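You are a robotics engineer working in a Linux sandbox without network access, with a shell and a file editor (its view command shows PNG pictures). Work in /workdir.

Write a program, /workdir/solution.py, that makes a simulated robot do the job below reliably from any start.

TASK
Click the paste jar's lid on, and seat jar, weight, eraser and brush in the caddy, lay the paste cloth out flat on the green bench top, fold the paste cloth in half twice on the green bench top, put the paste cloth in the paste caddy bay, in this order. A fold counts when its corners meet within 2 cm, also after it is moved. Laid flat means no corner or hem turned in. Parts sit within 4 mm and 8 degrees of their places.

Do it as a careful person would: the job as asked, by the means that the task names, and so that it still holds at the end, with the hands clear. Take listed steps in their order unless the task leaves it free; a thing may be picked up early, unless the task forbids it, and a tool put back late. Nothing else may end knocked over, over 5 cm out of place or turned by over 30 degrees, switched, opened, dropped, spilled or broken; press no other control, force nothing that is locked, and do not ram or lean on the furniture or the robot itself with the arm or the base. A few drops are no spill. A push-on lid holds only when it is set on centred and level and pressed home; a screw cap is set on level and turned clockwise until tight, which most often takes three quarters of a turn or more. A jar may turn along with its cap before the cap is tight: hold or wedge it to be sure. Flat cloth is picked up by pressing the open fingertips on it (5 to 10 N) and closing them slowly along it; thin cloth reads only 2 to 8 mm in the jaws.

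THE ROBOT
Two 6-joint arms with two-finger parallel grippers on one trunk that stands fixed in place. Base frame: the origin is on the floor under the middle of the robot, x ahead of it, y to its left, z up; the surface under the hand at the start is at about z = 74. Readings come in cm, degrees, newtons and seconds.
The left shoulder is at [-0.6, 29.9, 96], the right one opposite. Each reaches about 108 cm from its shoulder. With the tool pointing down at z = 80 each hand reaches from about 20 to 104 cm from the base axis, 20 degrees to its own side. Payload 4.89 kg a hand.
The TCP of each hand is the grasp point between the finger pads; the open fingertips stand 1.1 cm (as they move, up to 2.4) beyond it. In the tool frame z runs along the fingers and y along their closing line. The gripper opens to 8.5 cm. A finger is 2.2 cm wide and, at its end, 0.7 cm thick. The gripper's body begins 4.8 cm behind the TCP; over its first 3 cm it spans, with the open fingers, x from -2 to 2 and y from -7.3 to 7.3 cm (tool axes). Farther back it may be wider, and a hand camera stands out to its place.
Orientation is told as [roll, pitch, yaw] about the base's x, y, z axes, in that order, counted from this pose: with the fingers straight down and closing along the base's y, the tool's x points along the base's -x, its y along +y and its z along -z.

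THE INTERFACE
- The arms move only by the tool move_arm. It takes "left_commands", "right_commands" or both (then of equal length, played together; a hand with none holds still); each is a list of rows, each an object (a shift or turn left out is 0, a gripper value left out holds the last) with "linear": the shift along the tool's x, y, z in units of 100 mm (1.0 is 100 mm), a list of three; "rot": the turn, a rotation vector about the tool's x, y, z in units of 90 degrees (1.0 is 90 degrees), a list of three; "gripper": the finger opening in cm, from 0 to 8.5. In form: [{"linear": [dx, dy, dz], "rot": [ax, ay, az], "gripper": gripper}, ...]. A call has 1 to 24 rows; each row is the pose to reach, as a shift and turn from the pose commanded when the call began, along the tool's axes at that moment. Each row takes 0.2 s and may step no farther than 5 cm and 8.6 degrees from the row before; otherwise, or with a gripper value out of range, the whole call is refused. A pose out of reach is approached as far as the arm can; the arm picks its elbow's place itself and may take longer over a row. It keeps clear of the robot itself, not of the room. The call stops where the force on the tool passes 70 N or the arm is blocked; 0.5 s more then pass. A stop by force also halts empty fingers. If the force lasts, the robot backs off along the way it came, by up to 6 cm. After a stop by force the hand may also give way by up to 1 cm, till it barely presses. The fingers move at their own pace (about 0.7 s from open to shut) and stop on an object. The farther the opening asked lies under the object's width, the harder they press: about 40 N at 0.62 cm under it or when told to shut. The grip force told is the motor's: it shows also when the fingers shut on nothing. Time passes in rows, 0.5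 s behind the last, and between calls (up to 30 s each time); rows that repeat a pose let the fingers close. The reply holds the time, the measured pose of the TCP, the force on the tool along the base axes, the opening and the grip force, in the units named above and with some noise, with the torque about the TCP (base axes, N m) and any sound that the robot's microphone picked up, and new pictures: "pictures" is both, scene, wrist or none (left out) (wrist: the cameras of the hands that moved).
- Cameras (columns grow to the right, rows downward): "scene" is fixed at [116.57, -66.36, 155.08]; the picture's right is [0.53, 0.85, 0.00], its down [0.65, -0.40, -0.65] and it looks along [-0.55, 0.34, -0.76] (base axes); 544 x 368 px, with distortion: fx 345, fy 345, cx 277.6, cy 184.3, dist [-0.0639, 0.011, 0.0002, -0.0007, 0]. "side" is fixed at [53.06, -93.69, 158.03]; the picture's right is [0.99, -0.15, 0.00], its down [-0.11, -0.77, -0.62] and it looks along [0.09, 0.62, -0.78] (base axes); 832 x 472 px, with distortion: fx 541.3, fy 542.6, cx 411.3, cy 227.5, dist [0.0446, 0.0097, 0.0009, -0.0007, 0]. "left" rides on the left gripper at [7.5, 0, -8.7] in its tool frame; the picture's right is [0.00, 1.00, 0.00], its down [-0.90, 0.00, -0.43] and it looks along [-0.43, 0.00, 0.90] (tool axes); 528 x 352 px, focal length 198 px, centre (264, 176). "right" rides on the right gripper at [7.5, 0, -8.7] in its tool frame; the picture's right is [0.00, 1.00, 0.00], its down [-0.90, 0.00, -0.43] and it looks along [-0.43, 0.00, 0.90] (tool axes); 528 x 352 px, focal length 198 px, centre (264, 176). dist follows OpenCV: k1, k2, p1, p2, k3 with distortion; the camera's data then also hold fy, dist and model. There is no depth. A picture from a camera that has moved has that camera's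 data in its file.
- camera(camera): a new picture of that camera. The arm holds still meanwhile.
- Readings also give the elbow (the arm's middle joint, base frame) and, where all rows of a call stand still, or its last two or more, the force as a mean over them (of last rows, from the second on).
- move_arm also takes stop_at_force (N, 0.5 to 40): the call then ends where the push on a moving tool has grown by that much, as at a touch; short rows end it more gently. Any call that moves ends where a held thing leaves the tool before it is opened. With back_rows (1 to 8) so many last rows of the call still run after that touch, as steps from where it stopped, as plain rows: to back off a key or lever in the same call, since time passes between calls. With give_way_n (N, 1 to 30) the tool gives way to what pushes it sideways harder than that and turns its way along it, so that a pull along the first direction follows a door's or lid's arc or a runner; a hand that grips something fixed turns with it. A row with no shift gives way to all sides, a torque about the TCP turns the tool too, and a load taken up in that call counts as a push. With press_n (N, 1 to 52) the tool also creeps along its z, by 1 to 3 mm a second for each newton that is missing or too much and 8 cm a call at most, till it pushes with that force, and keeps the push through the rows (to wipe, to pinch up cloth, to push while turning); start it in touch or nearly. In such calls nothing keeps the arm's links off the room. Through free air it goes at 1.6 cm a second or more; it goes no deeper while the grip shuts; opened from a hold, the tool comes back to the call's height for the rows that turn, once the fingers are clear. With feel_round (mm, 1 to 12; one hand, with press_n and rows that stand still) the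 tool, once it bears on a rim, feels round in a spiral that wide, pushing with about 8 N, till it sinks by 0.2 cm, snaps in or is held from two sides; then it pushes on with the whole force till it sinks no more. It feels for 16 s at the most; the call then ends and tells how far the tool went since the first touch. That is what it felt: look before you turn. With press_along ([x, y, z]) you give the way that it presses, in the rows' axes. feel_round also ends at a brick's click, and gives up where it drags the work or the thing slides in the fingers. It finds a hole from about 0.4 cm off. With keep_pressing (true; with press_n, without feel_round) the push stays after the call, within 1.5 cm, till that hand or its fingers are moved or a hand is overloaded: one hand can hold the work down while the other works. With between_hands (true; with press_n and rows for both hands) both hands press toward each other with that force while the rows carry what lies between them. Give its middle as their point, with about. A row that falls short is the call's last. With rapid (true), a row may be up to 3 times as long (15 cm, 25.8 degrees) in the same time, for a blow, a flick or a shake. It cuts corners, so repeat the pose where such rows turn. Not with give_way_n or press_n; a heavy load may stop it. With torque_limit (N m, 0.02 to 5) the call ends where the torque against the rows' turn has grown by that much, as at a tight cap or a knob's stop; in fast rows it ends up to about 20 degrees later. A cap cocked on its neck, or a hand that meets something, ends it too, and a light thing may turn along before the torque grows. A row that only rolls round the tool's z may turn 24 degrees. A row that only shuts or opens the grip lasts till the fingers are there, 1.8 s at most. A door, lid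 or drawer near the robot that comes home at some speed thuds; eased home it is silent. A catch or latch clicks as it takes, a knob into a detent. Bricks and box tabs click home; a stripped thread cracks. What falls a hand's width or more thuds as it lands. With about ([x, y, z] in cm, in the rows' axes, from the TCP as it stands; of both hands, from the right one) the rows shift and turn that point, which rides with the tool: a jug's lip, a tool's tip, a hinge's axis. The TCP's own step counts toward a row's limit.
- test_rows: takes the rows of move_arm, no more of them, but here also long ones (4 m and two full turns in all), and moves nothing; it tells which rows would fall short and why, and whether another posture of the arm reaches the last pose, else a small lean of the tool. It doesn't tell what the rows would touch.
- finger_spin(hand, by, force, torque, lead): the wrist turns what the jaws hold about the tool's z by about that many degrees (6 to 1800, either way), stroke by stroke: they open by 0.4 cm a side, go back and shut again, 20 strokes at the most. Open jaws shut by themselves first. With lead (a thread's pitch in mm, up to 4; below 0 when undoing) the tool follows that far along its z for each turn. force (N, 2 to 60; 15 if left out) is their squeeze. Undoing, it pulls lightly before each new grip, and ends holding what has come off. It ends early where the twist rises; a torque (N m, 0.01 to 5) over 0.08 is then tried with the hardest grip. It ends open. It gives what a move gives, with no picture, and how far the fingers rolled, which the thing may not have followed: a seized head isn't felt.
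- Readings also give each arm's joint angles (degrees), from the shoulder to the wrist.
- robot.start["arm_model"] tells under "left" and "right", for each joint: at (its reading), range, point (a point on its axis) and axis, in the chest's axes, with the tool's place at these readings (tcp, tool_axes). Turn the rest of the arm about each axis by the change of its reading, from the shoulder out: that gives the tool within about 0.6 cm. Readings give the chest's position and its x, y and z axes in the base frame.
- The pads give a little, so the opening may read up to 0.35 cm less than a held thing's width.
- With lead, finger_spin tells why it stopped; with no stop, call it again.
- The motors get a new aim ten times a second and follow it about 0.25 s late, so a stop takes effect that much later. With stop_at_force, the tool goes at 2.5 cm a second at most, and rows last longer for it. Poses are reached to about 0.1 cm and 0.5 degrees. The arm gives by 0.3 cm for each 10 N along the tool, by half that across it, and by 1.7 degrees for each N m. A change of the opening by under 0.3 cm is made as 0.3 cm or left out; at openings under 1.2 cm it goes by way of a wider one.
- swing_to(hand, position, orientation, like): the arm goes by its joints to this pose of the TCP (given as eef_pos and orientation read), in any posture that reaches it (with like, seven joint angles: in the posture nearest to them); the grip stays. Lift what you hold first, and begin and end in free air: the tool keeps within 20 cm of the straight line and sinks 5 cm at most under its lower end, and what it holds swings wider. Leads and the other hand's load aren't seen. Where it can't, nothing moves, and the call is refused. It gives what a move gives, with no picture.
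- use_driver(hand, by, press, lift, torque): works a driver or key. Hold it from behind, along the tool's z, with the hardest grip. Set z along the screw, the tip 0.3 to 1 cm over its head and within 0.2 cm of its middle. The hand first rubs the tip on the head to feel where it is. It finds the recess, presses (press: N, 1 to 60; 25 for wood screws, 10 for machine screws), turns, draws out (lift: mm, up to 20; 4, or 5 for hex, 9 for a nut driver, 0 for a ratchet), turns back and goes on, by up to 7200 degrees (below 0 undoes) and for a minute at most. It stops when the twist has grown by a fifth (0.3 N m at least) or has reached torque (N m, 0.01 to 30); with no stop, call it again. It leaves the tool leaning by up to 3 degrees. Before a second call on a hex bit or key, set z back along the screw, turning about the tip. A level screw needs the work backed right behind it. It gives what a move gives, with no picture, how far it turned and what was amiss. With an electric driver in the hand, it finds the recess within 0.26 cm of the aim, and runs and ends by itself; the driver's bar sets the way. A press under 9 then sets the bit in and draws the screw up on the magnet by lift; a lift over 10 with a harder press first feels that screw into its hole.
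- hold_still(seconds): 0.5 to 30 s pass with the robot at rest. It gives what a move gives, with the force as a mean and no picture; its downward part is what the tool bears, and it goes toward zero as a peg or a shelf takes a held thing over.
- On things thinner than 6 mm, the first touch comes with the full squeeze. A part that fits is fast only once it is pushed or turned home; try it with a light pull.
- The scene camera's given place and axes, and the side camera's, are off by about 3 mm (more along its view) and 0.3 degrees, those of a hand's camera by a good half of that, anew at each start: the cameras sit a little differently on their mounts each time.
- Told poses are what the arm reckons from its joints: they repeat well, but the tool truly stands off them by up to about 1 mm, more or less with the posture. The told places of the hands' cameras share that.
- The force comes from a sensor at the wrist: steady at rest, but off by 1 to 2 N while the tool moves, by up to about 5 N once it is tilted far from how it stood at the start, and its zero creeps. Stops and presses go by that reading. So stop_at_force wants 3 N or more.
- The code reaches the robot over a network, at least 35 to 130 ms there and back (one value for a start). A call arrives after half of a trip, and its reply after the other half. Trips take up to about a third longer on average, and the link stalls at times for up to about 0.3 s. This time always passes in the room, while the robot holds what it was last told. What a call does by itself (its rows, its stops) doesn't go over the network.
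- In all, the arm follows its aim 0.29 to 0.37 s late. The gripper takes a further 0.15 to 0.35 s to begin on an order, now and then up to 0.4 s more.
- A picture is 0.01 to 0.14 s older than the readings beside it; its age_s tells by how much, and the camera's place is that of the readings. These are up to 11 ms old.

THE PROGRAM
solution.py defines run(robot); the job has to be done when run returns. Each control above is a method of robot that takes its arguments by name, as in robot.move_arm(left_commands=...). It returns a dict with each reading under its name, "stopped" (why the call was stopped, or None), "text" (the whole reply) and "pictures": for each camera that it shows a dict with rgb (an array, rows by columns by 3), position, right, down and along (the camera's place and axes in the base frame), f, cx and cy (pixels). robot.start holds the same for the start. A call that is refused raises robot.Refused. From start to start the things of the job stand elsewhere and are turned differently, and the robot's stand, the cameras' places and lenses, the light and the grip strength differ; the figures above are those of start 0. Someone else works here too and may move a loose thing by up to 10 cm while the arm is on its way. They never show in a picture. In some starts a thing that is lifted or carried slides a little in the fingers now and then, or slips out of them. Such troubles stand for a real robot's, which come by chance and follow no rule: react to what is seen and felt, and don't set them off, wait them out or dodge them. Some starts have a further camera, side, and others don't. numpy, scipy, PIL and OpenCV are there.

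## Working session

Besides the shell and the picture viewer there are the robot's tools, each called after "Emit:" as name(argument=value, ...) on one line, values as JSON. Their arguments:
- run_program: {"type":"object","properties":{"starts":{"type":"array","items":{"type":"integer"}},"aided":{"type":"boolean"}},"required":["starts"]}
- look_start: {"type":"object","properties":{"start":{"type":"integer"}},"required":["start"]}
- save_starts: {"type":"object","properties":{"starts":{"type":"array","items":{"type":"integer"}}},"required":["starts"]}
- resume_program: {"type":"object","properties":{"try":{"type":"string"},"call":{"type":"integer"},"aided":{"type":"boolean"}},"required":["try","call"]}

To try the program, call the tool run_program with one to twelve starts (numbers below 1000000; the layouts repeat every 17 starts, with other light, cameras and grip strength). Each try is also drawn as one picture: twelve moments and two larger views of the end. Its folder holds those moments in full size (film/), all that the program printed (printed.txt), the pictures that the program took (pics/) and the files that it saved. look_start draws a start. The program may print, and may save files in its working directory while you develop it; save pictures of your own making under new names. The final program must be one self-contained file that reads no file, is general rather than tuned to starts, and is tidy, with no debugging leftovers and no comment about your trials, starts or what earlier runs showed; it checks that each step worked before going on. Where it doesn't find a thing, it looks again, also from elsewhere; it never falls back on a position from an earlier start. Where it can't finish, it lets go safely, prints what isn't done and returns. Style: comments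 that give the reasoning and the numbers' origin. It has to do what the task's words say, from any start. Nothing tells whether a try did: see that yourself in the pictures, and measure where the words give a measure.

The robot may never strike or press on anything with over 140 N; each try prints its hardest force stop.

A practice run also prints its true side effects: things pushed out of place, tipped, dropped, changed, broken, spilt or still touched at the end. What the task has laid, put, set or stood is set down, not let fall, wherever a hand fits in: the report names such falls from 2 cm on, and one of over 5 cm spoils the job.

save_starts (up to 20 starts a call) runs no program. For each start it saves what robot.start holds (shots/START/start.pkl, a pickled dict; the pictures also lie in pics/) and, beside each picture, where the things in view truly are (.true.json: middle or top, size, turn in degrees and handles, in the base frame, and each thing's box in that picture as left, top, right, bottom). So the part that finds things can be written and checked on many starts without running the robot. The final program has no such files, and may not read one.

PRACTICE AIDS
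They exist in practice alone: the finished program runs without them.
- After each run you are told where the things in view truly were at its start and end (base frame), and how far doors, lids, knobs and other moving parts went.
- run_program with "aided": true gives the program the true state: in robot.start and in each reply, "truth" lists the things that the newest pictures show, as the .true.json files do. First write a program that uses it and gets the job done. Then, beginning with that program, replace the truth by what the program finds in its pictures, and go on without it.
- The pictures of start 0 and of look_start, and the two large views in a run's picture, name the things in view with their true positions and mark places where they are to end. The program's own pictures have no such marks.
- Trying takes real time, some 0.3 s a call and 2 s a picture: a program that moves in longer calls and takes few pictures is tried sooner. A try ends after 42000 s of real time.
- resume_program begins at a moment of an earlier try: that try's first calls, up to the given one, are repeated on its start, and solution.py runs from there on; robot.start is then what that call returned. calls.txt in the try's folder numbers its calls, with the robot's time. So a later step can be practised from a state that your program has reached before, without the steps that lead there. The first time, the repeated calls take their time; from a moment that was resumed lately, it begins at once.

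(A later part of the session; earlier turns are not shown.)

```bash
cd /workdir && sed -n 420,546p dev/src/e_cloth.py && cat dev/src/f_run.py dev/src/x_dev.py
```

```text
        rig, stops = self.rig, ((10, 5.3), (7.5, 4.2), (5.5, 3.4))
        for _ in range(3):
            rig.move(self.paths([(2, 8), (-2, 17), (-4.5, 26), (-4.5, 19)]), step=3.5)
            rig.move(self.paths([(7, 18), (16, 14), (17.5, 10.5), (13, 7)]), step=1.7)
            hem = None
            for stop in stops:
                rig.move(self.paths([stop]), step=1.7)
                rig.tag='half'  #D
                (left, left_clear), (right, right_clear) = self.lower_corner("left"), self.lower_corner("right")
                rig.cl('half %s %s %s %s'%(left.round(1),left_clear,right.round(1),right_clear))  #D
                if abs(norm(left - right) - SIDE - 0.4) < 1 and abs(left[0] - right[0]) < 2.5:
                    hem = (left + right) / 2, np.clip(bearing(left - right) - 90, -3, 3)
                    if left_clear and right_clear:
                        break
            if hem:
                return hem
        raise Trouble("the lower half does not lie straight")

    def fold_under(self, outline):
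        """The first fold: the held hem comes back over the lower one, so that the cloth needn't
        turn over in the fingers."""
        rig = self.rig
        hem = self.take_hem(outline, best_side(outline))
        in_hand = np.mean(list(self.tips.values()), 0)[:2] - hem.mean(0)
        slope = wrap(bearing(hem[0] - hem[1]) - 90)
        middle, turn = self.lay_half()
        x, y = middle + in_hand + TUG * self.ahead()
        rig.move(self.paths([(x + 1.5, 2.6), (x, 1.7)], y=y, turn=turn - slope), step=1)
        rig.note('down')  #D
        self.let_go()
        rig.tag='fold1'  #D
        outline = self.outline([10, self.y], 30, 0.8)
        rig.cl('FOLD1 %s'%extent(outline).round(1))  #D
        if np.any(np.abs(extent(outline) - [SIDE / 2 + 0.6, SIDE + 1]) > [1, 1.3]):
            raise Trouble("the first fold is out of true")
        return outline

    def rolling(self, left, right):
        """A hand's way from the strip's right end over to its left. It rolls by half a turn, ahead
        of the cloth, and bows 1.2 cm inward: so the lower layer is dragged along the least. It still
        gives way by 1.2 cm along the strip and 0.55 cm inward, so the hand ends that much farther."""
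        along = (left - right) / norm(left - right)
        aim = bearing(along) - 90
        start = at_edge(right[1] + MARGIN, aim)[:2]
        end = start + (2 * ((left + right) / 2 - start) @ along + 1.2) * along + 0.55 * unit(aim)
        return aim, [slanted(at(start + share * (end - start) + inward * unit(aim), BENCH + height), aim, roll)
                     for share, height, inward, roll in ((0, 0.3, 0, -90), (0.03, 3, 0, -80), (0.25, 7.5, 0.8, -20), (0.5, 9.5, 1.2, 50),
                                                         (0.7, 7.5, 0.9, 90), (0.87, 4.3, 0, 100), (1, 2.1, 0, 90))]

    def roller(self, askew):
        """The hand that can do the second fold, and the y at which it can."""
        for y in np.arange(self.y, -5, 4):
            right = np.array([-OVERHANG, y - SIDE / 2])
            aim, way = self.rolling(right + SIDE * unit(90 + askew), right)
            back = way[0][0] - at(6 * unit(aim), 0) - [0, 3, 0]
            for hand in sorted(OTHER, key=lambda hand: abs(self.rig.heading(hand, *way[3]))):
                self.rig.park(OTHER[hand])
                if self.rig.can({hand: [(back + [0, 0, 10], way[0][1]), (back, way[0][1]), *way]}):
                    return hand, y
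                log('  strip',hand,y,self.rig.why[:200])  #D
        raise Trouble("neither hand can do the second fold")

    def fold_over(self, outline):
        """The second fold: the two right corners are taken and rolled over onto the left ones.
        The strip lies 15 degrees askew, so that only they overhang."""
        rig, askew = self.rig, -15
        hand, y = self.roller(askew)
        side = self.take_corner(hand, -90, outline, straight_side(outline, 180, rounded=2), y, askew, 2)
        rig.go(hand, *self.rolling(*side)[1][1:], step=1.4)
        rig.cam(hand,'arcend'); rig.cl('arcend')  #D
        self.let_go()
        rig.tag='fold2'  #D
        outline = self.outline([9, y + 6], 26, 0.8)
        rig.report('FOLD2 %s'%extent(outline).round(1))  #D
        if extent(outline)[1] > SIDE / 2 + 2.3:
            raise Trouble("the second fold is out of true")
        return outline

    def stow(self, outline):
        """The packet is taken where its four corners lie, so that they cannot part. It hangs 16 cm
        long by its diagonal, and is trailed into the bay along that. The bay's floor is 0.8 cm
        up, and at a slant of 45 degrees the finger's links still clear its wall."""
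        rig, bay = self.rig, self.caddy[:2]
        hand, side = rig.nearer(bay), straight_side(outline, 170, 35, 2)
        self.take_corner(hand, ROLLS[hand], outline, side, side[:, 1].mean(), 15, 4)

        def way(origin, along, aim, steps):
            return [rig.within_reach(hand, *slanted(at(origin + far * unit(along), BENCH + height), aim, ROLLS[hand], slant), 1)
                    for far, height, slant in steps]

        aim = self.aims[hand]
        ramp = way(bay + [-4.6, 4.4], -30, 0, [(14.5, 20, 40), (14.5, 16.8, 40), (10.5, 14.7, 40), (8, 12.9, 40),
                                               (3.3, 8, 42), (0.6, 3.6, 45), (0, 2.5, 45)])
        rig.go(hand, *way(self.tips[hand][:2], aim, aim, [(1, 4, 55), (5, 12, 45), (10, 20, 40)]), step=2)
        rig.go(hand, ramp[0], step=3.5)
        rig.go(hand, *ramp[1:], step=1.5)
        rig.grip(hand, 1.4)
        rig.go(hand, *[(rig.pose(hand)[0] + [-back, 0, up], None) for back, up in ((1.5, 0.7), (3.2, 2.5), (4, 7))], step=1.5)
        self.place = bay
        rig.tag='bay'  #D
        plan = Plan(rig.look(hand, at(bay, BENCH), 30), bay - [24, 14], bay + 14, BENCH + 1.8)
        mask = cloth_mask(plan, boxed=True)
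        rig.report('BAY %s'%([extent(plan.outline(mask)).round(1),(plan.outline(mask).mean(0)-bay).round(1)] if mask.any() else None))  #D
        if not mask.any() or np.abs(plan.outline(mask).mean(0) - bay).max() > 4 or extent(plan.outline(mask))[1] > SIDE / 2 + 4:
            raise Trouble("the cloth does not lie folded in the bay")

    def put_down(self):
        """Lays whatever is still held on the bench, and takes both hands away."""
        rig = self.rig
        holding = {hand: rig.pose(hand) for hand in OTHER if 0.1 < rig.width(hand) < 1.3}
        if holding:
            middle = np.mean([point for point, _ in holding.values()], 0)
            stops = [at(middle, max(middle[2], 90)), at([15, self.y], max(middle[2], 90)), at([8, self.y], BENCH + 7)]
            rig.move({hand: [rig.within_reach(hand, point + stop - middle, axes) for stop in stops]
                      for hand, (point, axes) in holding.items()}, step=3)
        rig.grip(OTHER, 3)
        for hand, apart in (("left", 3), ("right", -3)):
            point, axes = rig.pose(hand)
            if point[2] < 88:
                with suppress(Trouble):
                    rig.go(hand, rig.within_reach(hand, point + [0, apart, 8], axes))
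        rig.park(OTHER[self.hand])

    def fold_and_stow(self):
        self.stow(self.fold_over(self.fold_under(self.flatten())))


# ---------------------------------------------------------------- the job

def first_views(rig):
    """Every camera as it stands, then the hands' cameras as the wrists turn on the spot."""
    yield from (camera for camera in ("scene", "side", "left", "right") if camera in rig.robot.start["pictures"])
    for roll, hand in itertools.product((-45, 45, -90, 90), OTHER):
        point = rig.pose(hand)[0]
        rig.go(hand, (point, tool(rig.heading(hand, point) + roll)))
        yield hand


def survey(rig):
    """Finds the caddy and sets the working frame: x runs inward from the bench's front edge, y
    to the left from the bay's middle. Returns the caddy's pose in it. A wrong fit finds a third
    of the edges at the most."""
    for camera in first_views(rig):
        caddy, share = find_caddy(rig.picture(camera))
        if share > 0.5:
            rig.reframe(caddy, caddy[3])
            x, turn = front_edge([rig.picture("scene")], (-45, -60), (-15, 10))
            rig.reframe([x, 0], turn)
            return np.array([-x, 0, BENCH, -turn])
    raise Trouble("the caddy was not found")


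def calibrate_hand(rig, parts):
    """A hand's camera sits up to 3 mm off, more than the pockets allow. The caddy's known shape
    shows its error; the edge is then measured again from close by."""
    rig.tag='cal'  #D
    hand, target = parts.hand, parts.seat_of(ERASER)[:3] + [0, 0, 1]
    rig.park(OTHER[hand])
    shots = [rig.look(hand, target, 21, tool(rig.outward(hand, target) + roll)) for roll in (-70, 0, 70)]
    caddy, share, error = calibrate(shots, CADDY, parts.caddy)
    rig.err('caddy',caddy,share); log('cam',hand,error.round(2))  #D
    if share > 0.65:
        parts.caddy, rig.camera_errors[hand] = caddy, error
    rig.tag='edge'  #D
    shots = [rig.look(parts.hand, at([6, y], BENCH), 30, tool(0)) for y in (-15, -50)]
    x, turn = front_edge(shots, (-3, -75), (3, 10), FINGER_ROW)
    rig.reframe([x, 0], turn)
    parts.caddy = np.array([*turned(parts.caddy[:2] - [x, 0], -turn), BENCH, parts.caddy[3] - turn])
    rig.frame_err()  #D


def persist(step, tidy, tries=6):
    """Does a step; when it goes wrong, tidies up and starts it afresh."""
    for left in reversed(range(tries)):
        try:
            return step()
        except Trouble as trouble:
            log('TROUBLE',trouble)  #D
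            with suppress(Trouble):
                tidy()
            if not left:
                raise


def work(rig, parts, to_do):
    """The job's steps in their order. Each is struck off the list once it has been checked."""
    calibrate_hand(rig, parts)
    persist(parts.close_jar, parts.put_back)
    to_do.pop(0)
    for part in SEATED:
        persist(lambda: parts.seat(part), parts.put_back)
        to_do.pop(0)

    cloth = ClothWork(rig, parts.hand, parts.caddy)
    to_do.append("put the tray back")
    try:
        persist(cloth.make_room, cloth.put_down)
        persist(cloth.fold_and_stow, cloth.put_down, 10)
        to_do.pop(0)
    finally:
        persist(cloth.return_tray, cloth.put_down)
        to_do.pop()

    for part in parts.displaced():
        to_do.append(f"seat the {part.name} again")
        persist(lambda: parts.seat(part), parts.put_back)
        to_do.pop()


def run(robot):
    rig = Rig(robot)
    rig = Dev(robot)  #D
    to_do = ["click the lid on", *(f"seat the {part.name}" for part in SEATED),
             "lay the cloth out, fold it twice and put it in the bay"]
    try:
        parts = PartsWork(rig, survey(rig))
        try:
            work(rig, parts, to_do)
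        finally:
            for hand in OTHER:
                rig.park(hand)
    except Trouble as trouble:
        log('ABORT',trouble)  #D
        print(f"Stopped, as {trouble}. Not done: {'; '.join(to_do) or 'take the hands away'}.")
    except Exception:  #D
        import traceback; log(traceback.format_exc())  #D
    rig.finish()  #D
import glob,os,re,pickle,json,time
np.set_printoptions(legacy='1.25',suppress=True)
LIMIT=1400
LOG=open('log.txt','w')
def log(*a): print(*a,file=LOG,flush=True)
def startno():
    m=re.search(r'start(\d+)',os.getcwd()); return int(m.group(1)) if m else None
NAMES={'lid':'jar lid','jar':'paste jar','weight':'brass weight','eraser':'eraser','brush':'paste brush','caddy':'paste caddy bay','tray':'drip tray'}
class Dev(Rig):
    """logs only: nothing of the truth reaches the program"""
    def __init__(s,robot):
        super().__init__(robot); s.truth={}; s.n=0; s.tag='v'; s.ncall=0; s.tr(robot.start); s.t0=time.time()
    def tr(s,o):
        for t in o.get('truth') or []: s.truth[t['name']]=t
    def call(s,c,**a):
        if s.last['time']>LIMIT: raise RuntimeError('dev time limit')
        o=super().call(c,**a); s.tr(o); s.ncall+=1
        if o.get('stopped') and 'stop_at_force' not in a: log('  STOP',o['time'],o['stopped'][:100])
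        for l in o.get('text','').split('\n'):
            if 'short' in l or 'heard' in l: log('  NOTE',o['time'],l[:170])
        return o
    def where(s,n):
        t=s.truth.get(NAMES[n])
        return None if t is None else np.array([*s.local(t.get('centre',t.get('top'))),t['yaw']+90-bearing(s.axes[:,0])])
    def err(s,n,pose,q):
        w=s.where(n)
        log('saw',n,'q%.2f'%q,*([] if w is None else [(pose-w)[:2].round(2),round(wrap(pose[3]-w[3],180),1) if n in('caddy','tray','eraser','brush') else '']))
    def offset(s,n):
        w,c=s.where(n),s.where('caddy'); P={'jar':JAR,'weight':WEIGHT,'eraser':ERASER,'brush':BRUSH}.get(n)
        if w is None or c is None: return ''
        if P is None: return (w-s.where('jar'))[:3].round(1)
        return '%s z%s tilt%s'%((turned(w[:2]-c[:2],-c[3])-P.seat[:2]).round(2),s.truth[NAMES[n]]['foot_top_z'][0],s.truth[NAMES[n]]['tilt'])
    def frame_err(s):
        t=s.truth.get('green bench top')
        if t: log('frame',(s.local(t['top'])[:2]-[40,-49.1]).round(2),round(wrap(t['yaw']+90-bearing(s.axes[:,0])),2),s.shoulder('left')[:2].round(),s.shoulder('right')[:2].round())
    def corners(s): return s.local(s.truth['paste cloth']['own_corners'])
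    def picture(s,c):
        p=dict(super().picture(c)); s.n+=1; q=dict(p); q['truth']=json.loads(json.dumps(s.truth)); q['frame']=(s.origin,bearing(s.axes[:,0])); q['hand']=(c,s.pose(c),s.width(c)) if c in OTHER else None
        if 'paste cloth' in s.truth: q['corners']=s.corners(); q['open']=s.truth['paste cloth']['lies_open']
        pickle.dump(q,open('p%03d_%s.pkl'%(s.n,s.tag),'wb')); return p
    def cam(s,c,tag):
        old,s.tag=s.tag,tag; p=s.picture(c); s.tag=old; return p
    def note(s,tag): s.cam('right',tag); s.cl(tag)
    def st(s,h,tag=''):
        l=s.last; p,R=s.pose(h); y,le=yaw_and_lean(R); log(tag,'t',l['time'],h,p.round(1),round(y),le.round(),'F',l[h+'_contact_force'],'w',l[h+'_grip_width'])
    def cl(s,tag=''):
        if 'paste cloth' not in s.truth: return log(tag)
        log(tag,'|',str((s.corners()-[0,0,74]).round(1).tolist()).replace(', ',' '),s.truth['paste cloth']['lies_open'],round(s.truth['paste cloth']['top_z']-74,1))
    def report(s,tag):
        if 'paste cloth' not in s.truth: return log(tag)
        C=s.corners(); c=C[:,:2].mean(0); log(tag,'|',round(max(norm(p-q) for p in C for q in C),1),c.round(1),str((C-at(c,74)).round(1).tolist()).replace(', ',' '),s.truth['paste cloth']['lies_open'])
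    def finish(s):
        global LIMIT; LIMIT=1e9; s.cam('scene','end'); log('END',s.last['time'],'calls',s.ncall,'real',round(time.time()-s.t0))
```

```bash
cd /workdir && cat dev/src/d_parts.py
```

```text
# ---------------------------------------------------------------- the parts

CARRY = 87      # TCP height at which the foot of the held jar passes over all that stands about


@dataclass
class Hold:
    """How a part sits in the jaws."""
    part: Part
    yaw: float      # of the tool, from the part's own turn
    lean: float     # about the closing line, and kept throughout so that the part stays upright
    width: float
    turn: float     # how the part is to be turned at its goal
    slip: float = 0     # how far the part has shifted along its x in the jaws

    def on(self, pose):
        """The tool's pose for a pose of the part. The pads' point 0.6 cm behind the tips is on the
        part's axis, and their lower corner, 1.1 cm aside, is at the height part.tips."""
        yaw = pose[3] + self.yaw
        axes = tool(yaw, self.lean * unit(yaw))
        height = self.part.tips + 1.1 * abs(axes[2, 0]) - 0.6 * axes[2, 2]
        return pose[:3] + at(-self.slip * unit(pose[3]), height) - (tip_length(self.width) - 0.6) * axes[:, 2], axes

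    def finger_room(self, pose, clutter):
        """The least distance from the opened fingers, 2.5 cm out with their links, to clutter."""
        off = np.abs(turned(clutter - pose[:2], -pose[3] - self.yaw)) - [1.1, self.width / 2 + 2.5]
        return np.linalg.norm(np.maximum(off, 0), axis=1).min(initial=9)


class PartsWork:
    """Closing the jar and seating the parts, with the hand whose shoulder is nearer."""

    def __init__(self, rig, caddy):
        self.rig, self.caddy = rig, caddy
        self.hand = rig.nearer(self.seat_of(JAR))
        self.held = None        # the hold on the part in the jaws
        self.origin = None      # where on the bench that part was found
        self.handled = set()    # the parts that have been in the jaws, and so may have fallen

    def seat_of(self, part):
        return np.array([*placed(np.array([part.seat]), self.caddy)[0], self.caddy[3]])

    def look(self, pose, distance, axes=None):
        return self.rig.look(self.hand, pose[:3] + [0, 0, 1.5], distance, axes, None if self.held else 8.5)

    # -- finding

    def seek(self, *postures):
        """Looks along the bench's front, then from over the part until two looks agree. Returns
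        the posture that fits best, its pose and the last view."""
        def best(sight):
            return max(((*sight.find(part), part, sight) for part in postures), key=lambda found: found[0])

        self.rig.tag='seek_'+postures[0].name  #D
        for yaw in (0, 50, -50):
            views = (best(Sight(self.look(np.array([12, y, BENCH]), 36, tool(yaw)))) for y in (-8, -36))
            score, pose, part, sight = max(views, key=lambda view: view[0])
            for _ in range(3):
                if score < FOUND:
                    break
                self.rig.tag='over_'+part.name  #D
                before = pose
                score, pose, part, sight = best(Sight(self.look(pose, 28)))
                if len(postures)>1: log('postures',[round(sight.find(p)[0],2) for p in postures],self.rig.offset(part.name))  #D
                if score >= FOUND and norm(pose[:2] - before[:2]) < 1.2:
                    return part, pose, sight
            log('seek again',part.name,round(score,2))  #D
        raise Trouble(f"the {part.name} was not found")

    def measure(self, part, pose, axes):
        """A last, close look, with the tool turned as it will be at the part: what error the
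        camera has left is then the same at the part and at its goal."""
        self.rig.tag='close_'+part.name  #D
        score, seen = Sight(self.look(pose, 27 if part is BRUSH else 20, axes)).find(part, pose)
        self.rig.err(part.name,seen,score)  #D
        if score < FOUND or norm(seen[:2] - pose[:2]) > 1:
            raise Trouble(f"the {part.name} has been moved")
        return seen

    def measure_caddy(self, part, axes):
        self.rig.tag='caddy_'+part.name  #D
        for _ in range(3):
            shot = self.look(self.seat_of(part), 21, axes)
            if part is BRUSH:
                self.check_brush(shot)
            pose, share = fit(shot, CADDY, self.caddy, 1.2, 3)
            self.rig.err('caddy',pose,share)  #D
            if share > 0.5:
                self.caddy = pose
                return
            self.caddy = find_caddy(self.look(self.caddy, 45))[0]
        raise Trouble("the caddy was not found again")

    def check_brush(self, shot):
        """The jaws centre the other parts, but the brush can be held anywhere along its handle."""
        point, axes = self.held.on(np.zeros(4))
        here, now = self.rig.pose(self.hand)
        slip = brush_slip(shot, lambda x: here + (np.outer(x, [1, 0, 0]) + [0, 0, BRUSH.height] - point) @ axes @ now.T)
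        log('slip',round(slip,1))  #D
        self.held.slip += slip
        if abs(slip) > 1.2:
            raise Trouble("the brush is not held by its middle")

    # -- handling

    def choose_hold(self, part, pose, goal, clutter):
        """The hold with the least lean that reaches both places, given room for the fingers. The
        eraser may be taken by its narrow sides too, though that is tight between its neighbours."""
        rig, hand, options = self.rig, self.hand, []
        grips = [(yaw, part.width, 0) for yaw in range(0, 360, 180 if part.turns else 15)]
        grips += [(yaw, 3.0, 12) for yaw in (90, 270) if part is ERASER]
        for yaw, width, cost in grips:
            for turn in part.turns or [rig.outward(hand, goal) - goal[3] - yaw]:
                for lean in range(-30, 31, 3):
                    hold = Hold(part, yaw, lean, width, turn)
                    ends = [hold.on(pose + [0, 0, 4, 0]), hold.on(goal + [0, 0, 4, turn])]
                    rolls = [abs(rig.roll(hand, *end)) for end in ends]
                    if max(rolls) < 168 and all(rig.stretch(hand, *end) < rig.SPAN for end in ends):
                        options.append((cost + abs(lean) + 0.03 * sum(rolls) + 4 * rig.window_excess(hand, *ends[0])
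                                        + 25 * max(0, 1 - hold.finger_room(pose, clutter)), hold))
        if not options:
            raise Trouble(f"the {part.name} is out of reach")
        return min(options, key=lambda option: option[0])[1]

    def over(self, hold, pose, by):
        """Goes across at the carrying height, and down to a little over a pose of the part."""
        point, axes = hold.on(pose)
        self.rig.go(self.hand, *[self.rig.within_reach(self.hand, at(p, CARRY), a) for p, a in (self.rig.pose(self.hand), (point, axes))],
                    (point + [0, 0, max(by, 4)], axes), (point + [0, 0, by], axes),
                    grip=None if self.held else hold.width + 1.6)

    def take(self, hold, pose):
        rig, hand, part = self.rig, self.hand, hold.part
        self.over(hold, pose, part.height - part.tips + 0.7)
        rig.go(hand, hold.on(pose), step=1.5, stop_at_force=8)
        if norm(rig.pose(hand)[0] - hold.on(pose)[0]) > 0.4:
            raise Trouble(f"something is in the way at the {part.name}")
        rig.grip(hand, part.asked)
        log('took',part.name,rig.width(hand),'hold',round(hold.yaw+pose[3]),hold.lean,round(hold.turn))  #D
        if abs(rig.width(hand) - hold.width) > 0.45 or rig.width(hand) < part.asked + 0.05:
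            raise Trouble(f"the {part.name} was missed")
        self.held = hold
        self.handled.add(part)
        rig.shift(hand, [0, 0, 4], step=2)

    def pick(self, part, goal):
        postures = [part]
        if part in self.handled:
            self.fetch_from_caddy(part)
            postures += TOPPLED.get(part, [])
        posture, pose, sight = self.seek(*postures)
        if posture.toppled:
            self.stand_up(posture, pose)
            posture, pose, sight = self.seek(*postures)
        if posture.toppled:
            raise Trouble(f"the {part.name} does not stand up")
        hold = self.choose_hold(part, pose, goal, sight.clutter(part, pose))
        self.origin = self.measure(part, pose, hold.on(pose)[1])
        self.take(hold, self.origin)
        return hold

    def lower(self, hold, goal, rim=1.2, tries=10):
        """Lowers the part till it bears, and tells whether it is at the goal's height. The pockets
        leave under 1 mm, so it may land on their rim: the torque then shows on which side, and
        it is tried 1 mm to the other. Sliding it there would drag the caddy along. At any other
        height it has slid or cocked in the jaws."""
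        rig, hand = self.rig, self.hand
        point, axes = hold.on(goal)
        to_foot = goal[:3] - point
        self.over(hold, goal, 1.7)
        for _ in range(tries):
            free = rig.load(hand)
            rig.go(hand, (point - [0, 0, 0.1], axes), step=0.3, stop_at_force=4)
            log('  down',round(rig.pose(hand)[0][2] - point[2],2),(rig.load(hand)-free)[0].round(1),rig.offset(hold.part.name))  #D
            if rig.pose(hand)[0][2] - point[2] < 0.15:
                return True     # without a press, which could roll the brush's six-sided handle
            for _ in range(3):      # grazing the pocket's wall also ends that move
                rig.press(hand, 7)
                if (rig.load(hand) - free)[0, 2] > 3:
                    break
            high = rig.pose(hand)[0][2] - point[2]
            force, torque = rig.load(hand) - free
            torque -= np.cross(to_foot, force)
            side = np.array([-torque[1], torque[0]])
            log('  touch',round(high,2),force.round(1),(side/max(force[2],1)).round(1),rig.offset(hold.part.name))  #D
            if abs(high - rim) > 0.2:
                return high < 0.5
            point[:2] -= 0.1 * side / max(norm(side), 1e-6)
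            rig.go(hand, (rig.pose(hand)[0] + [0, 0, 0.5], axes), (point + [0, 0, high + 0.5], axes))
        return False

    def release(self):
        """Opens by no more than the neighbours in the caddy allow, and goes straight up."""
        rig, hand = self.rig, self.hand
        rig.grip(hand, min(8.5, max(rig.width(hand), self.held.width if self.held else 0) + 0.9))
        self.held = None
        rig.rise(hand, 5)

    def put_back(self):
        """Sets down, by touch, whatever is still held where it was taken from."""
        if self.held and self.rig.width(self.hand) > 0.5:
            self.over(self.held, self.origin, 2.5)
            self.rig.go(self.hand, self.held.on(self.origin - [0, 0, 1, 0]), step=0.4, stop_at_force=4)
        self.release()

    # -- after a fall

    def in_pocket(self, part):
        """Whether a part that has left the jaws is home all the same: it shows in its place, and
        the shut fingertips feel its top as low as it should be. On the rim it is 1.2 cm higher."""
        rig, hand, goal = self.rig, self.hand, self.seat_of(part)
        self.rig.tag='pocket_'+part.name  #D
        if not Sight(self.look(goal, 27)).shows(part, goal):
            return False
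        point, axes = rig.level_jaws(hand, goal[:3] + [0, 0, part.height], rig.outward(hand, goal), 0)
        rig.travel(hand, point + [0, 0, 3], axes, CARRY, grip=0)
        rig.shift(hand, [0, 0, -3.6], step=0.4, stop_at_force=4)
        high = rig.pose(hand)[0][2] - point[2]
        log('  pocket',part.name,round(high,2),yaw_and_lean(axes)[1].round(),rig.offset(part.name))  #D
        rig.rise(hand, 5)
        return abs(high) < 0.25

    def fetch_from_caddy(self, part):
        """If the part lies on the caddy, in whatever way, lifts it back to where it was taken from.
        The jaws close across it where it is as wide as it should be and they have room."""
        rig, hand, spot = self.rig, self.hand, self.caddy[:2] - [0, 5]
        others = [(other, self.seat_of(other)) for other in SEATED if other in self.handled - {part}]
        self.rig.tag='fetch_'+part.name  #D
        for distance in (44, 25):
            patch = Sight(self.look(at(spot, BENCH), distance)).on_caddy(part, self.caddy, others)
            if not len(patch):
                return
            spot = patch.mean(0)
        clutter = np.concatenate([placed(BAY_WALL, self.caddy), *[placed(other.shape, pose) for other, pose in others]])

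        def flaw(yaw):
            room = Hold(part, yaw, 0, part.width, 0).finger_room(np.array([*spot, 0, 0]), clutter[:, :2])
            return abs(np.ptp(patch @ unit(yaw + 90)) - part.width) - min(room, 1)

        yaw, opening = rig.facing(hand, spot, min(range(0, 180, 10), key=flaw)), part.width + 2.5
        point, axes = rig.reaching(hand, at(spot, BENCH + 8.5), yaw, offset=[0, 0, tip_length(opening)])
        rig.travel(hand, point, axes, CARRY, grip=opening)
        rig.shift(hand, [0, 0, -8.5], step=1, stop_at_force=5)
        rig.shift(hand, [0, 0, tip_length(part.width) - tip_length(opening) + 0.3])
        rig.grip(hand, 0)
        rig.st(hand,'fetch %s'%spot.round(1))  #D
        if 0.8 < rig.width(hand) < np.hypot(part.width, part.height):
            rig.travel(hand, point + at(self.origin[:2] - spot, -1), axes, CARRY + 2, step=3)
            rig.shift(hand, [0, 0, -8], step=0.6, stop_at_force=4)
        self.release()

    def stand_up(self, part, pose):
        """Takes a toppled part from above and tips it by some 75 degrees about the closing line. Set
        down so, it settles on its foot. That is done by the edge, where the camera hangs free."""
        rig, hand, near = self.rig, self.hand, np.clip(pose[1], -38, -15)
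        clutter = Sight(self.look(at([8, near], BENCH), 36, tool(0))).clutter(part, pose)
        y = max(near + np.arange(-12, 13, 2),
                key=lambda y: np.abs(clutter[clutter[:, 0] < 13, 1] - y).min(initial=9) - abs(y - near) / 20)
        roll = rig.roll(hand, pose[:3], tool(pose[3]))
        holds = [Hold(part, np.clip(roll, -160, 160) - roll, lean, part.width, 0) for lean in range(-15, 16, 3)]
        self.origin = pose
        self.take(min(holds, key=lambda hold: max(rig.SPAN, rig.stretch(hand, *hold.on(pose + [0, 0, 4, 0])))), pose)
        point, axes = slanted(at([8, y], BENCH + 5), 0, 0)
        rig.travel(hand, point, axes, CARRY + 2, step=3)
        rig.shift(hand, [0, 0, -4], step=0.5, stop_at_force=4)
        rig.st(hand,'stand_up')  #D
        rig.grip(hand, part.width + 1.6)
        self.held = None
        rig.shift(hand, [-3, 0, 7], step=2)

    # -- the steps

    def close_jar(self):
        """The lid is home when it snaps. The pads slip on it at about 35 N, so a stiffer one gets
        its last push from the shut fingertips. 4.05 cm is its lower rim's height on the jar."""
        rig, hand = self.rig, self.hand
        if rig.snapped:
            return
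        jar = self.seek(OPEN_JAR)[1]
        hold = self.pick(LID, jar + [0, 0, 4.05, 0])
        for _ in range(3):
            jar = self.measure(OPEN_JAR, jar, hold.on(jar + [0, 0, 0, hold.turn])[1])
            goal = jar + [0, 0, 4.05, hold.turn]
            self.lower(hold, goal, OPEN_JAR.height - 4.05, 5)
            rig.press(hand, 30, 4)
            log('  pressed',round(rig.pose(hand)[0][2]-hold.on(goal)[0][2],2),rig.snapped)  #D
            self.release()
            if not rig.snapped:
                axes = hold.on(goal)[1]
                rig.go(hand, (at(jar, BENCH + JAR.height + 1) - tip_length(0) * axes[:, 2], axes), grip=0)
                rig.shift(hand, [0, 0, -1.5], step=0.4, stop_at_force=4)
                rig.press(hand, 50, 6)
                rig.st(hand,'  pushed')  #D
                rig.rise(hand, 5)
            if rig.snapped:
                return
            self.take(hold, goal)
        raise Trouble("the lid does not snap on")

    def seat(self, part):
        """The part goes along the free strip of the bench, 16 cm in: away from the edge, and not
        over the tray and the cloth."""
        if part in self.handled - {BRUSH} and self.in_pocket(part):
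            return
        rig, hold = self.rig, self.pick(part, self.seat_of(part))
        here, axes = rig.pose(self.hand)
        way = here[:2], (16, here[1]), (16, max(here[1], part.seat[1]))
        rig.go(self.hand, *[rig.within_reach(self.hand, at(place, CARRY), axes) for place in way])
        for _ in range(3):
            self.measure_caddy(part, hold.on(self.seat_of(part) + [0, 0, 0, hold.turn])[1])
            goal = self.seat_of(part) + [0, 0, 0, hold.turn]
            if not self.lower(hold, goal):
                break
            self.release()
            self.rig.tag='set_'+part.name  #D
            shot = self.look(goal, 27, hold.on(goal)[1])
            log('SET',part.name,self.rig.offset(part.name))  #D
            if not Sight(shot).shows(part, goal):
                break
            # The pockets fix the other parts' places, but the brush can lie anywhere along its forks.
            seen = fit(shot, part.shape, goal, 2)[0] if part is BRUSH else goal
            if part is BRUSH: self.rig.err('brush',seen,0)  #D
            if np.all(np.abs(turned(seen[:2] - goal[:2], -goal[3])) < [0.25, 0.5]):
                return
            self.take(hold, seen)
        raise Trouble(f"the {part.name} did not go into its place")

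    def displaced(self):
        """The parts that no longer show in their places."""
        self.rig.tag='final'  #D
        sight = Sight(self.look(self.seat_of(ERASER), 30))
        log('FINAL',*[(p.name,round(p.colour(*sight.tints)[sight.body(p.shape,self.seat_of(p))>0].mean(),2),self.rig.offset(p.name)) for p in SEATED])  #D
        return [part for part in SEATED if not sight.shows(part, self.seat_of(part))]
```

```bash
cd /workdir && cat dev/src/a_geom.py dev/src/b_rig.py
```

```text
import itertools
from contextlib import suppress
from dataclasses import dataclass, replace
from typing import Callable

import cv2
import numpy as np
from scipy import ndimage
from scipy.optimize import least_squares
from scipy.spatial.transform import Rotation
from scipy.stats import siegelslopes

# ---------------------------------------------------------------- geometry

DOWN = np.diag([-1.0, 1.0, -1.0])   # tool axes at orientation [0, 0, 0], from the interface


def wrap(a, period=360):
    return (a + period / 2) % period - period / 2


def bearing(v):
    return float(np.degrees(np.arctan2(v[1], v[0])))


def unit(a):
    return np.array([np.cos(np.radians(a)), np.sin(np.radians(a))])


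def norm(v):
    return float(np.linalg.norm(v))


def at(xy, z):
    return np.array([xy[0], xy[1], z], float)


def spin(a):
    return Rotation.from_euler("z", a, degrees=True).as_matrix()


def turned(xy, a):
    return np.asarray(xy, float) @ spin(a)[:2, :2].T


def tool(yaw, lean=(0.0, 0.0)):
    """Tool axes. The jaws close along yaw + 90 and the camera sits at yaw + 180; lean is a
    level vector, in degrees, that tells where the fingers point off the vertical."""
    tip = Rotation.from_rotvec([lean[1], -lean[0], 0.0], degrees=True).as_matrix()
    return tip @ spin(yaw) @ DOWN


def yaw_and_lean(axes):
    z = axes[:, 2]
    off = norm(z[:2])
    lean = z[:2] / max(off, 1e-9) * np.degrees(np.arctan2(off, -z[2]))
    upright = (tool(0, lean) @ DOWN).T @ axes
    return bearing(-upright[:, 0]), lean


def tip_length(opening):
    """How far the fingertips stand beyond the TCP: the jaws swing on links (felt on the bench)."""
    return float(np.interp(opening, [0, 3, 5, 7, 8.5], [2.4, 2.35, 2.15, 1.7, 1.1]))


def slanted(tip, aim, roll, slant=60):
    """The pose with shut fingertips at tip, pointing along the bearing aim. At a roll of 90 or
    -90 the jaws close in an upright plane, and at 60 degrees one finger gets under a hem."""
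    axes = tool(aim + roll, slant * unit(aim))
    return tip - tip_length(0) * axes[:, 2], axes




# ---------------------------------------------------------------- the arms

OTHER = {"left": "right", "right": "left"}


class Trouble(Exception):
    """A step that could not be done; the message says which."""


class Rig:
    """The robot, commanded by absolute poses (TCP, tool axes) in a frame of the caller's choice."""

    # Lengths from robot.start["arm_model"]: TCP to wrist, the wrist's two offsets, and the
    # 81.7 cm of upper arm plus forearm, less a margin that keeps the elbow from locking.
    HAND, SIDE_OFFSET, WRIST_OFFSET, SPAN = 24.2, 13.4, 10.0, 80.3
    # The caddy stands at the bench's window end, and the window's handles stand out at the
    # height of a wrist. 16 cm left of the bay, a joint 12 cm thick is still 5 cm short of them.
    WINDOW = 16

    def __init__(self, robot):
        self.robot = robot
        self.last = dict(robot.start)
        self.origin, self.axes = np.zeros(3), np.eye(3)
        self.camera_errors = {}
        self.snapped = False

    def reframe(self, origin, turn):
        """Shifts and turns the frame that all poses and pictures are told in."""
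        self.origin, self.axes = self.origin + self.axes @ at(origin, 0), self.axes @ spin(turn)

    def local(self, point):
        return (np.asarray(point, float) - self.origin) @ self.axes

    def shoulder(self, hand):
        in_chest = np.array(self.robot.start["arm_model"][hand]["point"][0])
        return self.local(self.robot.start["chest position"] + in_chest @ self.robot.start["chest axes"])

    def pose(self, hand):
        turn = Rotation.from_euler("xyz", self.last[hand + "_orientation"], degrees=True)
        return self.local(self.last[hand + "_eef_pos"]), self.axes.T @ turn.as_matrix() @ DOWN

    def width(self, hand):
        return self.last[hand + "_grip_width"]

    def load(self, hand):
        """Force (N) and torque (N cm) on the tool."""
        return np.array([self.last[hand + "_contact_force"], 100 * np.array(self.last[hand + "_torque"])]) @ self.axes

    def call(self, control, **arguments):
        try:
            reply = getattr(self.robot, control)(**arguments)
        except self.robot.Refused as refusal:
            raise Trouble(f"a move was refused ({refusal})") from refusal
        self.last.update(reply)
        self.snapped |= "snap" in reply["text"]
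        return reply

    # -- reach

    def heading(self, hand, point, axes=DOWN):
        """Bearing of the arm's plane, which passes the wrist on the outer side."""
        wrist = point - self.HAND * axes[:, 2] - self.shoulder(hand)
        aside = np.degrees(np.arcsin(min(1.0, self.SIDE_OFFSET / norm(wrist[:2]))))
        return bearing(wrist) + (aside if hand == "left" else -aside)

    def wrist(self, hand, point, axes):
        """The three wrist joints, from the hand toward the forearm."""
        left = at(unit(self.heading(hand, point, axes) + 90), 0)
        link = np.cross(axes[:, 2], left)
        last = point - self.HAND * axes[:, 2]
        middle = last - self.WRIST_OFFSET * link / norm(link)
        return last, middle, middle + self.SIDE_OFFSET * left * (1 if hand == "left" else -1)

    def stretch(self, hand, point, axes):
        """The distance that upper arm and forearm must span for this pose."""
        return norm(self.wrist(hand, point, axes)[2] - self.shoulder(hand))

    def window_excess(self, hand, point, axes):
        return max(0, max(joint[1] for joint in self.wrist(hand, point, axes)) - self.WINDOW)

    def roll(self, hand, point, axes):
        """The last joint's angle; it stops at 175 degrees either way."""
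        return wrap(yaw_and_lean(axes)[0] - self.heading(hand, point, axes))

    def nearer(self, place):
        return min(OTHER, key=lambda hand: norm(self.shoulder(hand)[:2] - place[:2]))

    def gap(self, poses):
        """The least distance between the middle lines of the two hands and wrists."""
        lines = []
        for hand, (point, axes) in poses.items():
            joints = [point + axes @ [4, 0, -8.7], point - 4.8 * axes[:, 2], *self.wrist(hand, point, axes)]
            lines.append(np.concatenate([np.linspace(a, b, 8) for a, b in zip(joints, joints[1:])]))
        return np.linalg.norm(lines[0][:, None] - lines[1], axis=-1).min()

    def outward(self, hand, point):
        return bearing(np.asarray(point)[:2] - self.shoulder(hand)[:2])

    def level_jaws(self, hand, tip, yaw, opening):
        """A pose with the fingertips at tip. It leans for reach only about the closing line, so
        that both tips stay equally low. 1.1 cm is half a finger's width."""
        way = unit(yaw) * np.sign(unit(yaw) @ unit(self.outward(hand, tip)))
        for size in range(0, 46, 2):
            axes = tool(yaw, size * way)
            point = tip - tip_length(opening) * axes[:, 2] + [0, 0, 1.1 * abs(axes[2, 0])]
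            if self.stretch(hand, point, axes) < self.SPAN:
                break
        return point, axes

    def reaching(self, hand, target, yaw, lean=(0, 0), offset=(0, 0, 0)):
        """The pose that brings the point offset of the tool to target. It leans further where
        the arm would run out of reach or come near the window."""
        lean = np.array(lean, float)
        for _ in range(25):
            axes = tool(yaw, lean)
            point = target - axes @ offset
            if self.stretch(hand, point, axes) > self.SPAN:
                lean += 2 * unit(self.outward(hand, target))
            elif self.window_excess(hand, point, axes):
                lean += [0, 2]
            else:
                break
        return point, axes

    def facing(self, hand, point, line):
        """Of the two yaws along this line, the one with the camera on the robot's side."""
        ahead = self.heading(hand, at(point, 80))
        return ahead + wrap(line - ahead, 180)

    # -- motion

    def _yaw_change(self, hand, start, end):
        """The way round that doesn't pass the last joint's stop."""
        return self.roll(hand, *end) - self.roll(hand, *start) + wrap(self.heading(hand, *end) - self.heading(hand, *start))

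    def _leg(self, hand, start, end, count):
        """Poses from start to end. A turn on the way may swing the wrist out of reach, though
        both ends are within it; the way is then bent toward the shoulder."""
        (yaw, lean), (_, end_lean) = yaw_and_lean(start[1]), yaw_and_lean(end[1])
        swing = self._yaw_change(hand, start, end)
        beyond = max(0.7, self.stretch(hand, *start) - self.SPAN, self.stretch(hand, *end) - self.SPAN)
        return [self.within_reach(hand, start[0] + s * (end[0] - start[0]), tool(yaw + s * swing, lean + s * (end_lean - lean)), beyond)
                for s in np.arange(1, count) / count] + [end]

    def _sample(self, paths, step, turn):
        """Cuts the hands' ways into equally many poses, about step and turn apart at the most."""
        poses = {hand: [self.pose(hand)] for hand in paths}
        for goals in zip(*paths.values()):
            legs, count = {}, 1
            for hand, (point, axes) in zip(paths, goals):
                start = poses[hand][-1]
                legs[hand] = start, (np.asarray(point, float), start[1] if axes is None else axes)
                tip = norm(yaw_and_lean(legs[hand][1][1])[1] - yaw_and_lean(start[1])[1])
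                way = [start[0]] + [point for point, _ in self._leg(hand, *legs[hand], 8)]
                far = 8 * np.linalg.norm(np.diff(way, axis=0), axis=1).max()
                count = max(count, int(np.ceil(max(far / step, (abs(self._yaw_change(hand, *legs[hand])) + tip) / turn))))
            for hand in paths:
                poses[hand] += self._leg(hand, *legs[hand], count)
        return {hand: way[1:] for hand, way in poses.items()}

    def _rows(self, hand, poses, grip=None):
        here, frame = self.pose(hand)
        return [{"linear": ((point - here) @ frame / 10).tolist(),
                 "rot": (Rotation.from_matrix(frame.T @ axes).as_rotvec(degrees=True) / 90).tolist(),
                 **({} if grip is None else {"gripper": float(grip)})} for point, axes in poses]

    def can(self, paths):
        """Whether the robot finds these paths within its joints' range and clear of itself."""
        rows = {hand + "_commands": self._rows(hand, poses) for hand, poses in self._sample(paths, 100, 50).items()}
        verdict = self.robot.test_rows(**rows)["text"]
        self.why = verdict  #D
        return "fall short" not in verdict

    def move(self, paths, step=4.2, turn=7.5, grip=None, **options):
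        """Moves each hand of paths through its list of (point, axes or None to keep them). A call
        ends after a quarter turn, as rotation vectors beyond that make steps seem longer."""
        poses = self._sample(paths, step, turn)
        while all(poses.values()):
            rows = {hand: self._rows(hand, way[:24], grip) for hand, way in poses.items()}
            count = min(next((k for k, row in enumerate(own) if norm(row["rot"]) > 1), 24) for own in rows.values())
            reply = self.call("move_arm", **{hand + "_commands": own[:count] for hand, own in rows.items()}, **options)
            if reply["stopped"]:
                if "stop_at_force" in options:
                    break
                raise Trouble(reply["stopped"].split(";")[0])
            for hand, way in poses.items():
                if "short by" in reply["text"] and norm(self.pose(hand)[0] - way[:count][-1][0]) > 1:
                    raise Trouble(f"the {hand} hand could not get where it was needed")
                del way[:count]
        return reply

    def go(self, hand, *path, **options):
        return self.move({hand: path}, **options)

    def shift(self, hand, by, **options):
        return self.go(hand, (self.pose(hand)[0] + by, None), **options)

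    def grip(self, hands, opening, **options):
        """Two rows that stand still, so that the fingers arrive."""
        for hand in [hands] if isinstance(hands, str) else hands:
            options[hand + "_commands"] = [{"gripper": float(opening)}] * 2
        return self.call("move_arm", **options)

    def press(self, hand, force, rows=3, grip=None, **options):
        """Presses straight down, however the tool leans."""
        options[hand + "_commands"] = [{} if grip is None else {"gripper": grip}] * rows
        return self.call("move_arm", press_n=force, press_along=(-self.pose(hand)[1][2]).tolist(), **options)

    def travel(self, hand, point, axes, clear, **options):
        """Goes up to the height clear, across, and down to the pose."""
        here, now = self.pose(hand)
        path = [self.within_reach(hand, at(here, clear), now)] if here[2] < clear - 0.5 else []
        if point[2] < clear - 0.5:
            path.append(self.within_reach(hand, at(point, clear), axes))
        return self.go(hand, *path, (point, axes), **options)

    def within_reach(self, hand, point, axes, beyond=0):
        """The pose, drawn toward the shoulder as far as need be."""
        point = np.array(point, float)
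        while self.stretch(hand, point, axes) > self.SPAN + beyond:
            point[:2] -= 0.1 * unit(self.outward(hand, point))
        return point, axes

    def rise(self, hands, by, **options):
        """Up, and back toward the shoulder where the arm would run out of reach."""
        return self.move({hand: [self.within_reach(hand, self.pose(hand)[0] + [0, 0, by], self.pose(hand)[1])]
                          for hand in ([hands] if isinstance(hands, str) else hands)}, **options)

    def park(self, hand):
        """Drawn back and 26 cm up, 25 degrees to the hand's own side of the work."""
        away = self.outward(hand, (12, -50)) + (25 if hand == "left" else -25)
        point = at(self.shoulder(hand)[:2] + 40 * unit(away), 100)
        if norm(point - self.pose(hand)[0]) > 2:
            self.travel(hand, point, tool(self.heading(hand, point)), 92)

    # -- pictures

    def look(self, hand, target, distance, axes=None, grip=8.5):
        """A picture with the target in the middle of what the fingers leave clear. That is 0.15
        off the tool's z as seen from the camera, which the interface has at [7.5, 0, -8.7]."""
        yaw, lean = (self.outward(hand, target), (0, 0)) if axes is None else yaw_and_lean(axes)
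        point, axes = self.reaching(hand, target, yaw, lean, [7.5 - 0.15 * distance, 0, distance - 8.7])
        self.travel(hand, point, axes, 87, grip=grip)
        return self.picture(hand)

    def picture(self, camera):
        """The exposure lags behind a move, so a picture with burnt-out parts is taken once more."""
        shot = dict(self.call("camera", camera=camera)["pictures"][camera])
        if np.mean(shot["rgb"].min(-1) > 215) > 0.03:
            shot = dict(self.call("camera", camera=camera)["pictures"][camera])
        shot["position"] = self.local(shot["position"])
        for axis in ("right", "down", "along"):
            shot[axis] = np.asarray(shot[axis]) @ self.axes
        return remounted(shot, self.camera_errors.get(camera, np.zeros(6)))
```

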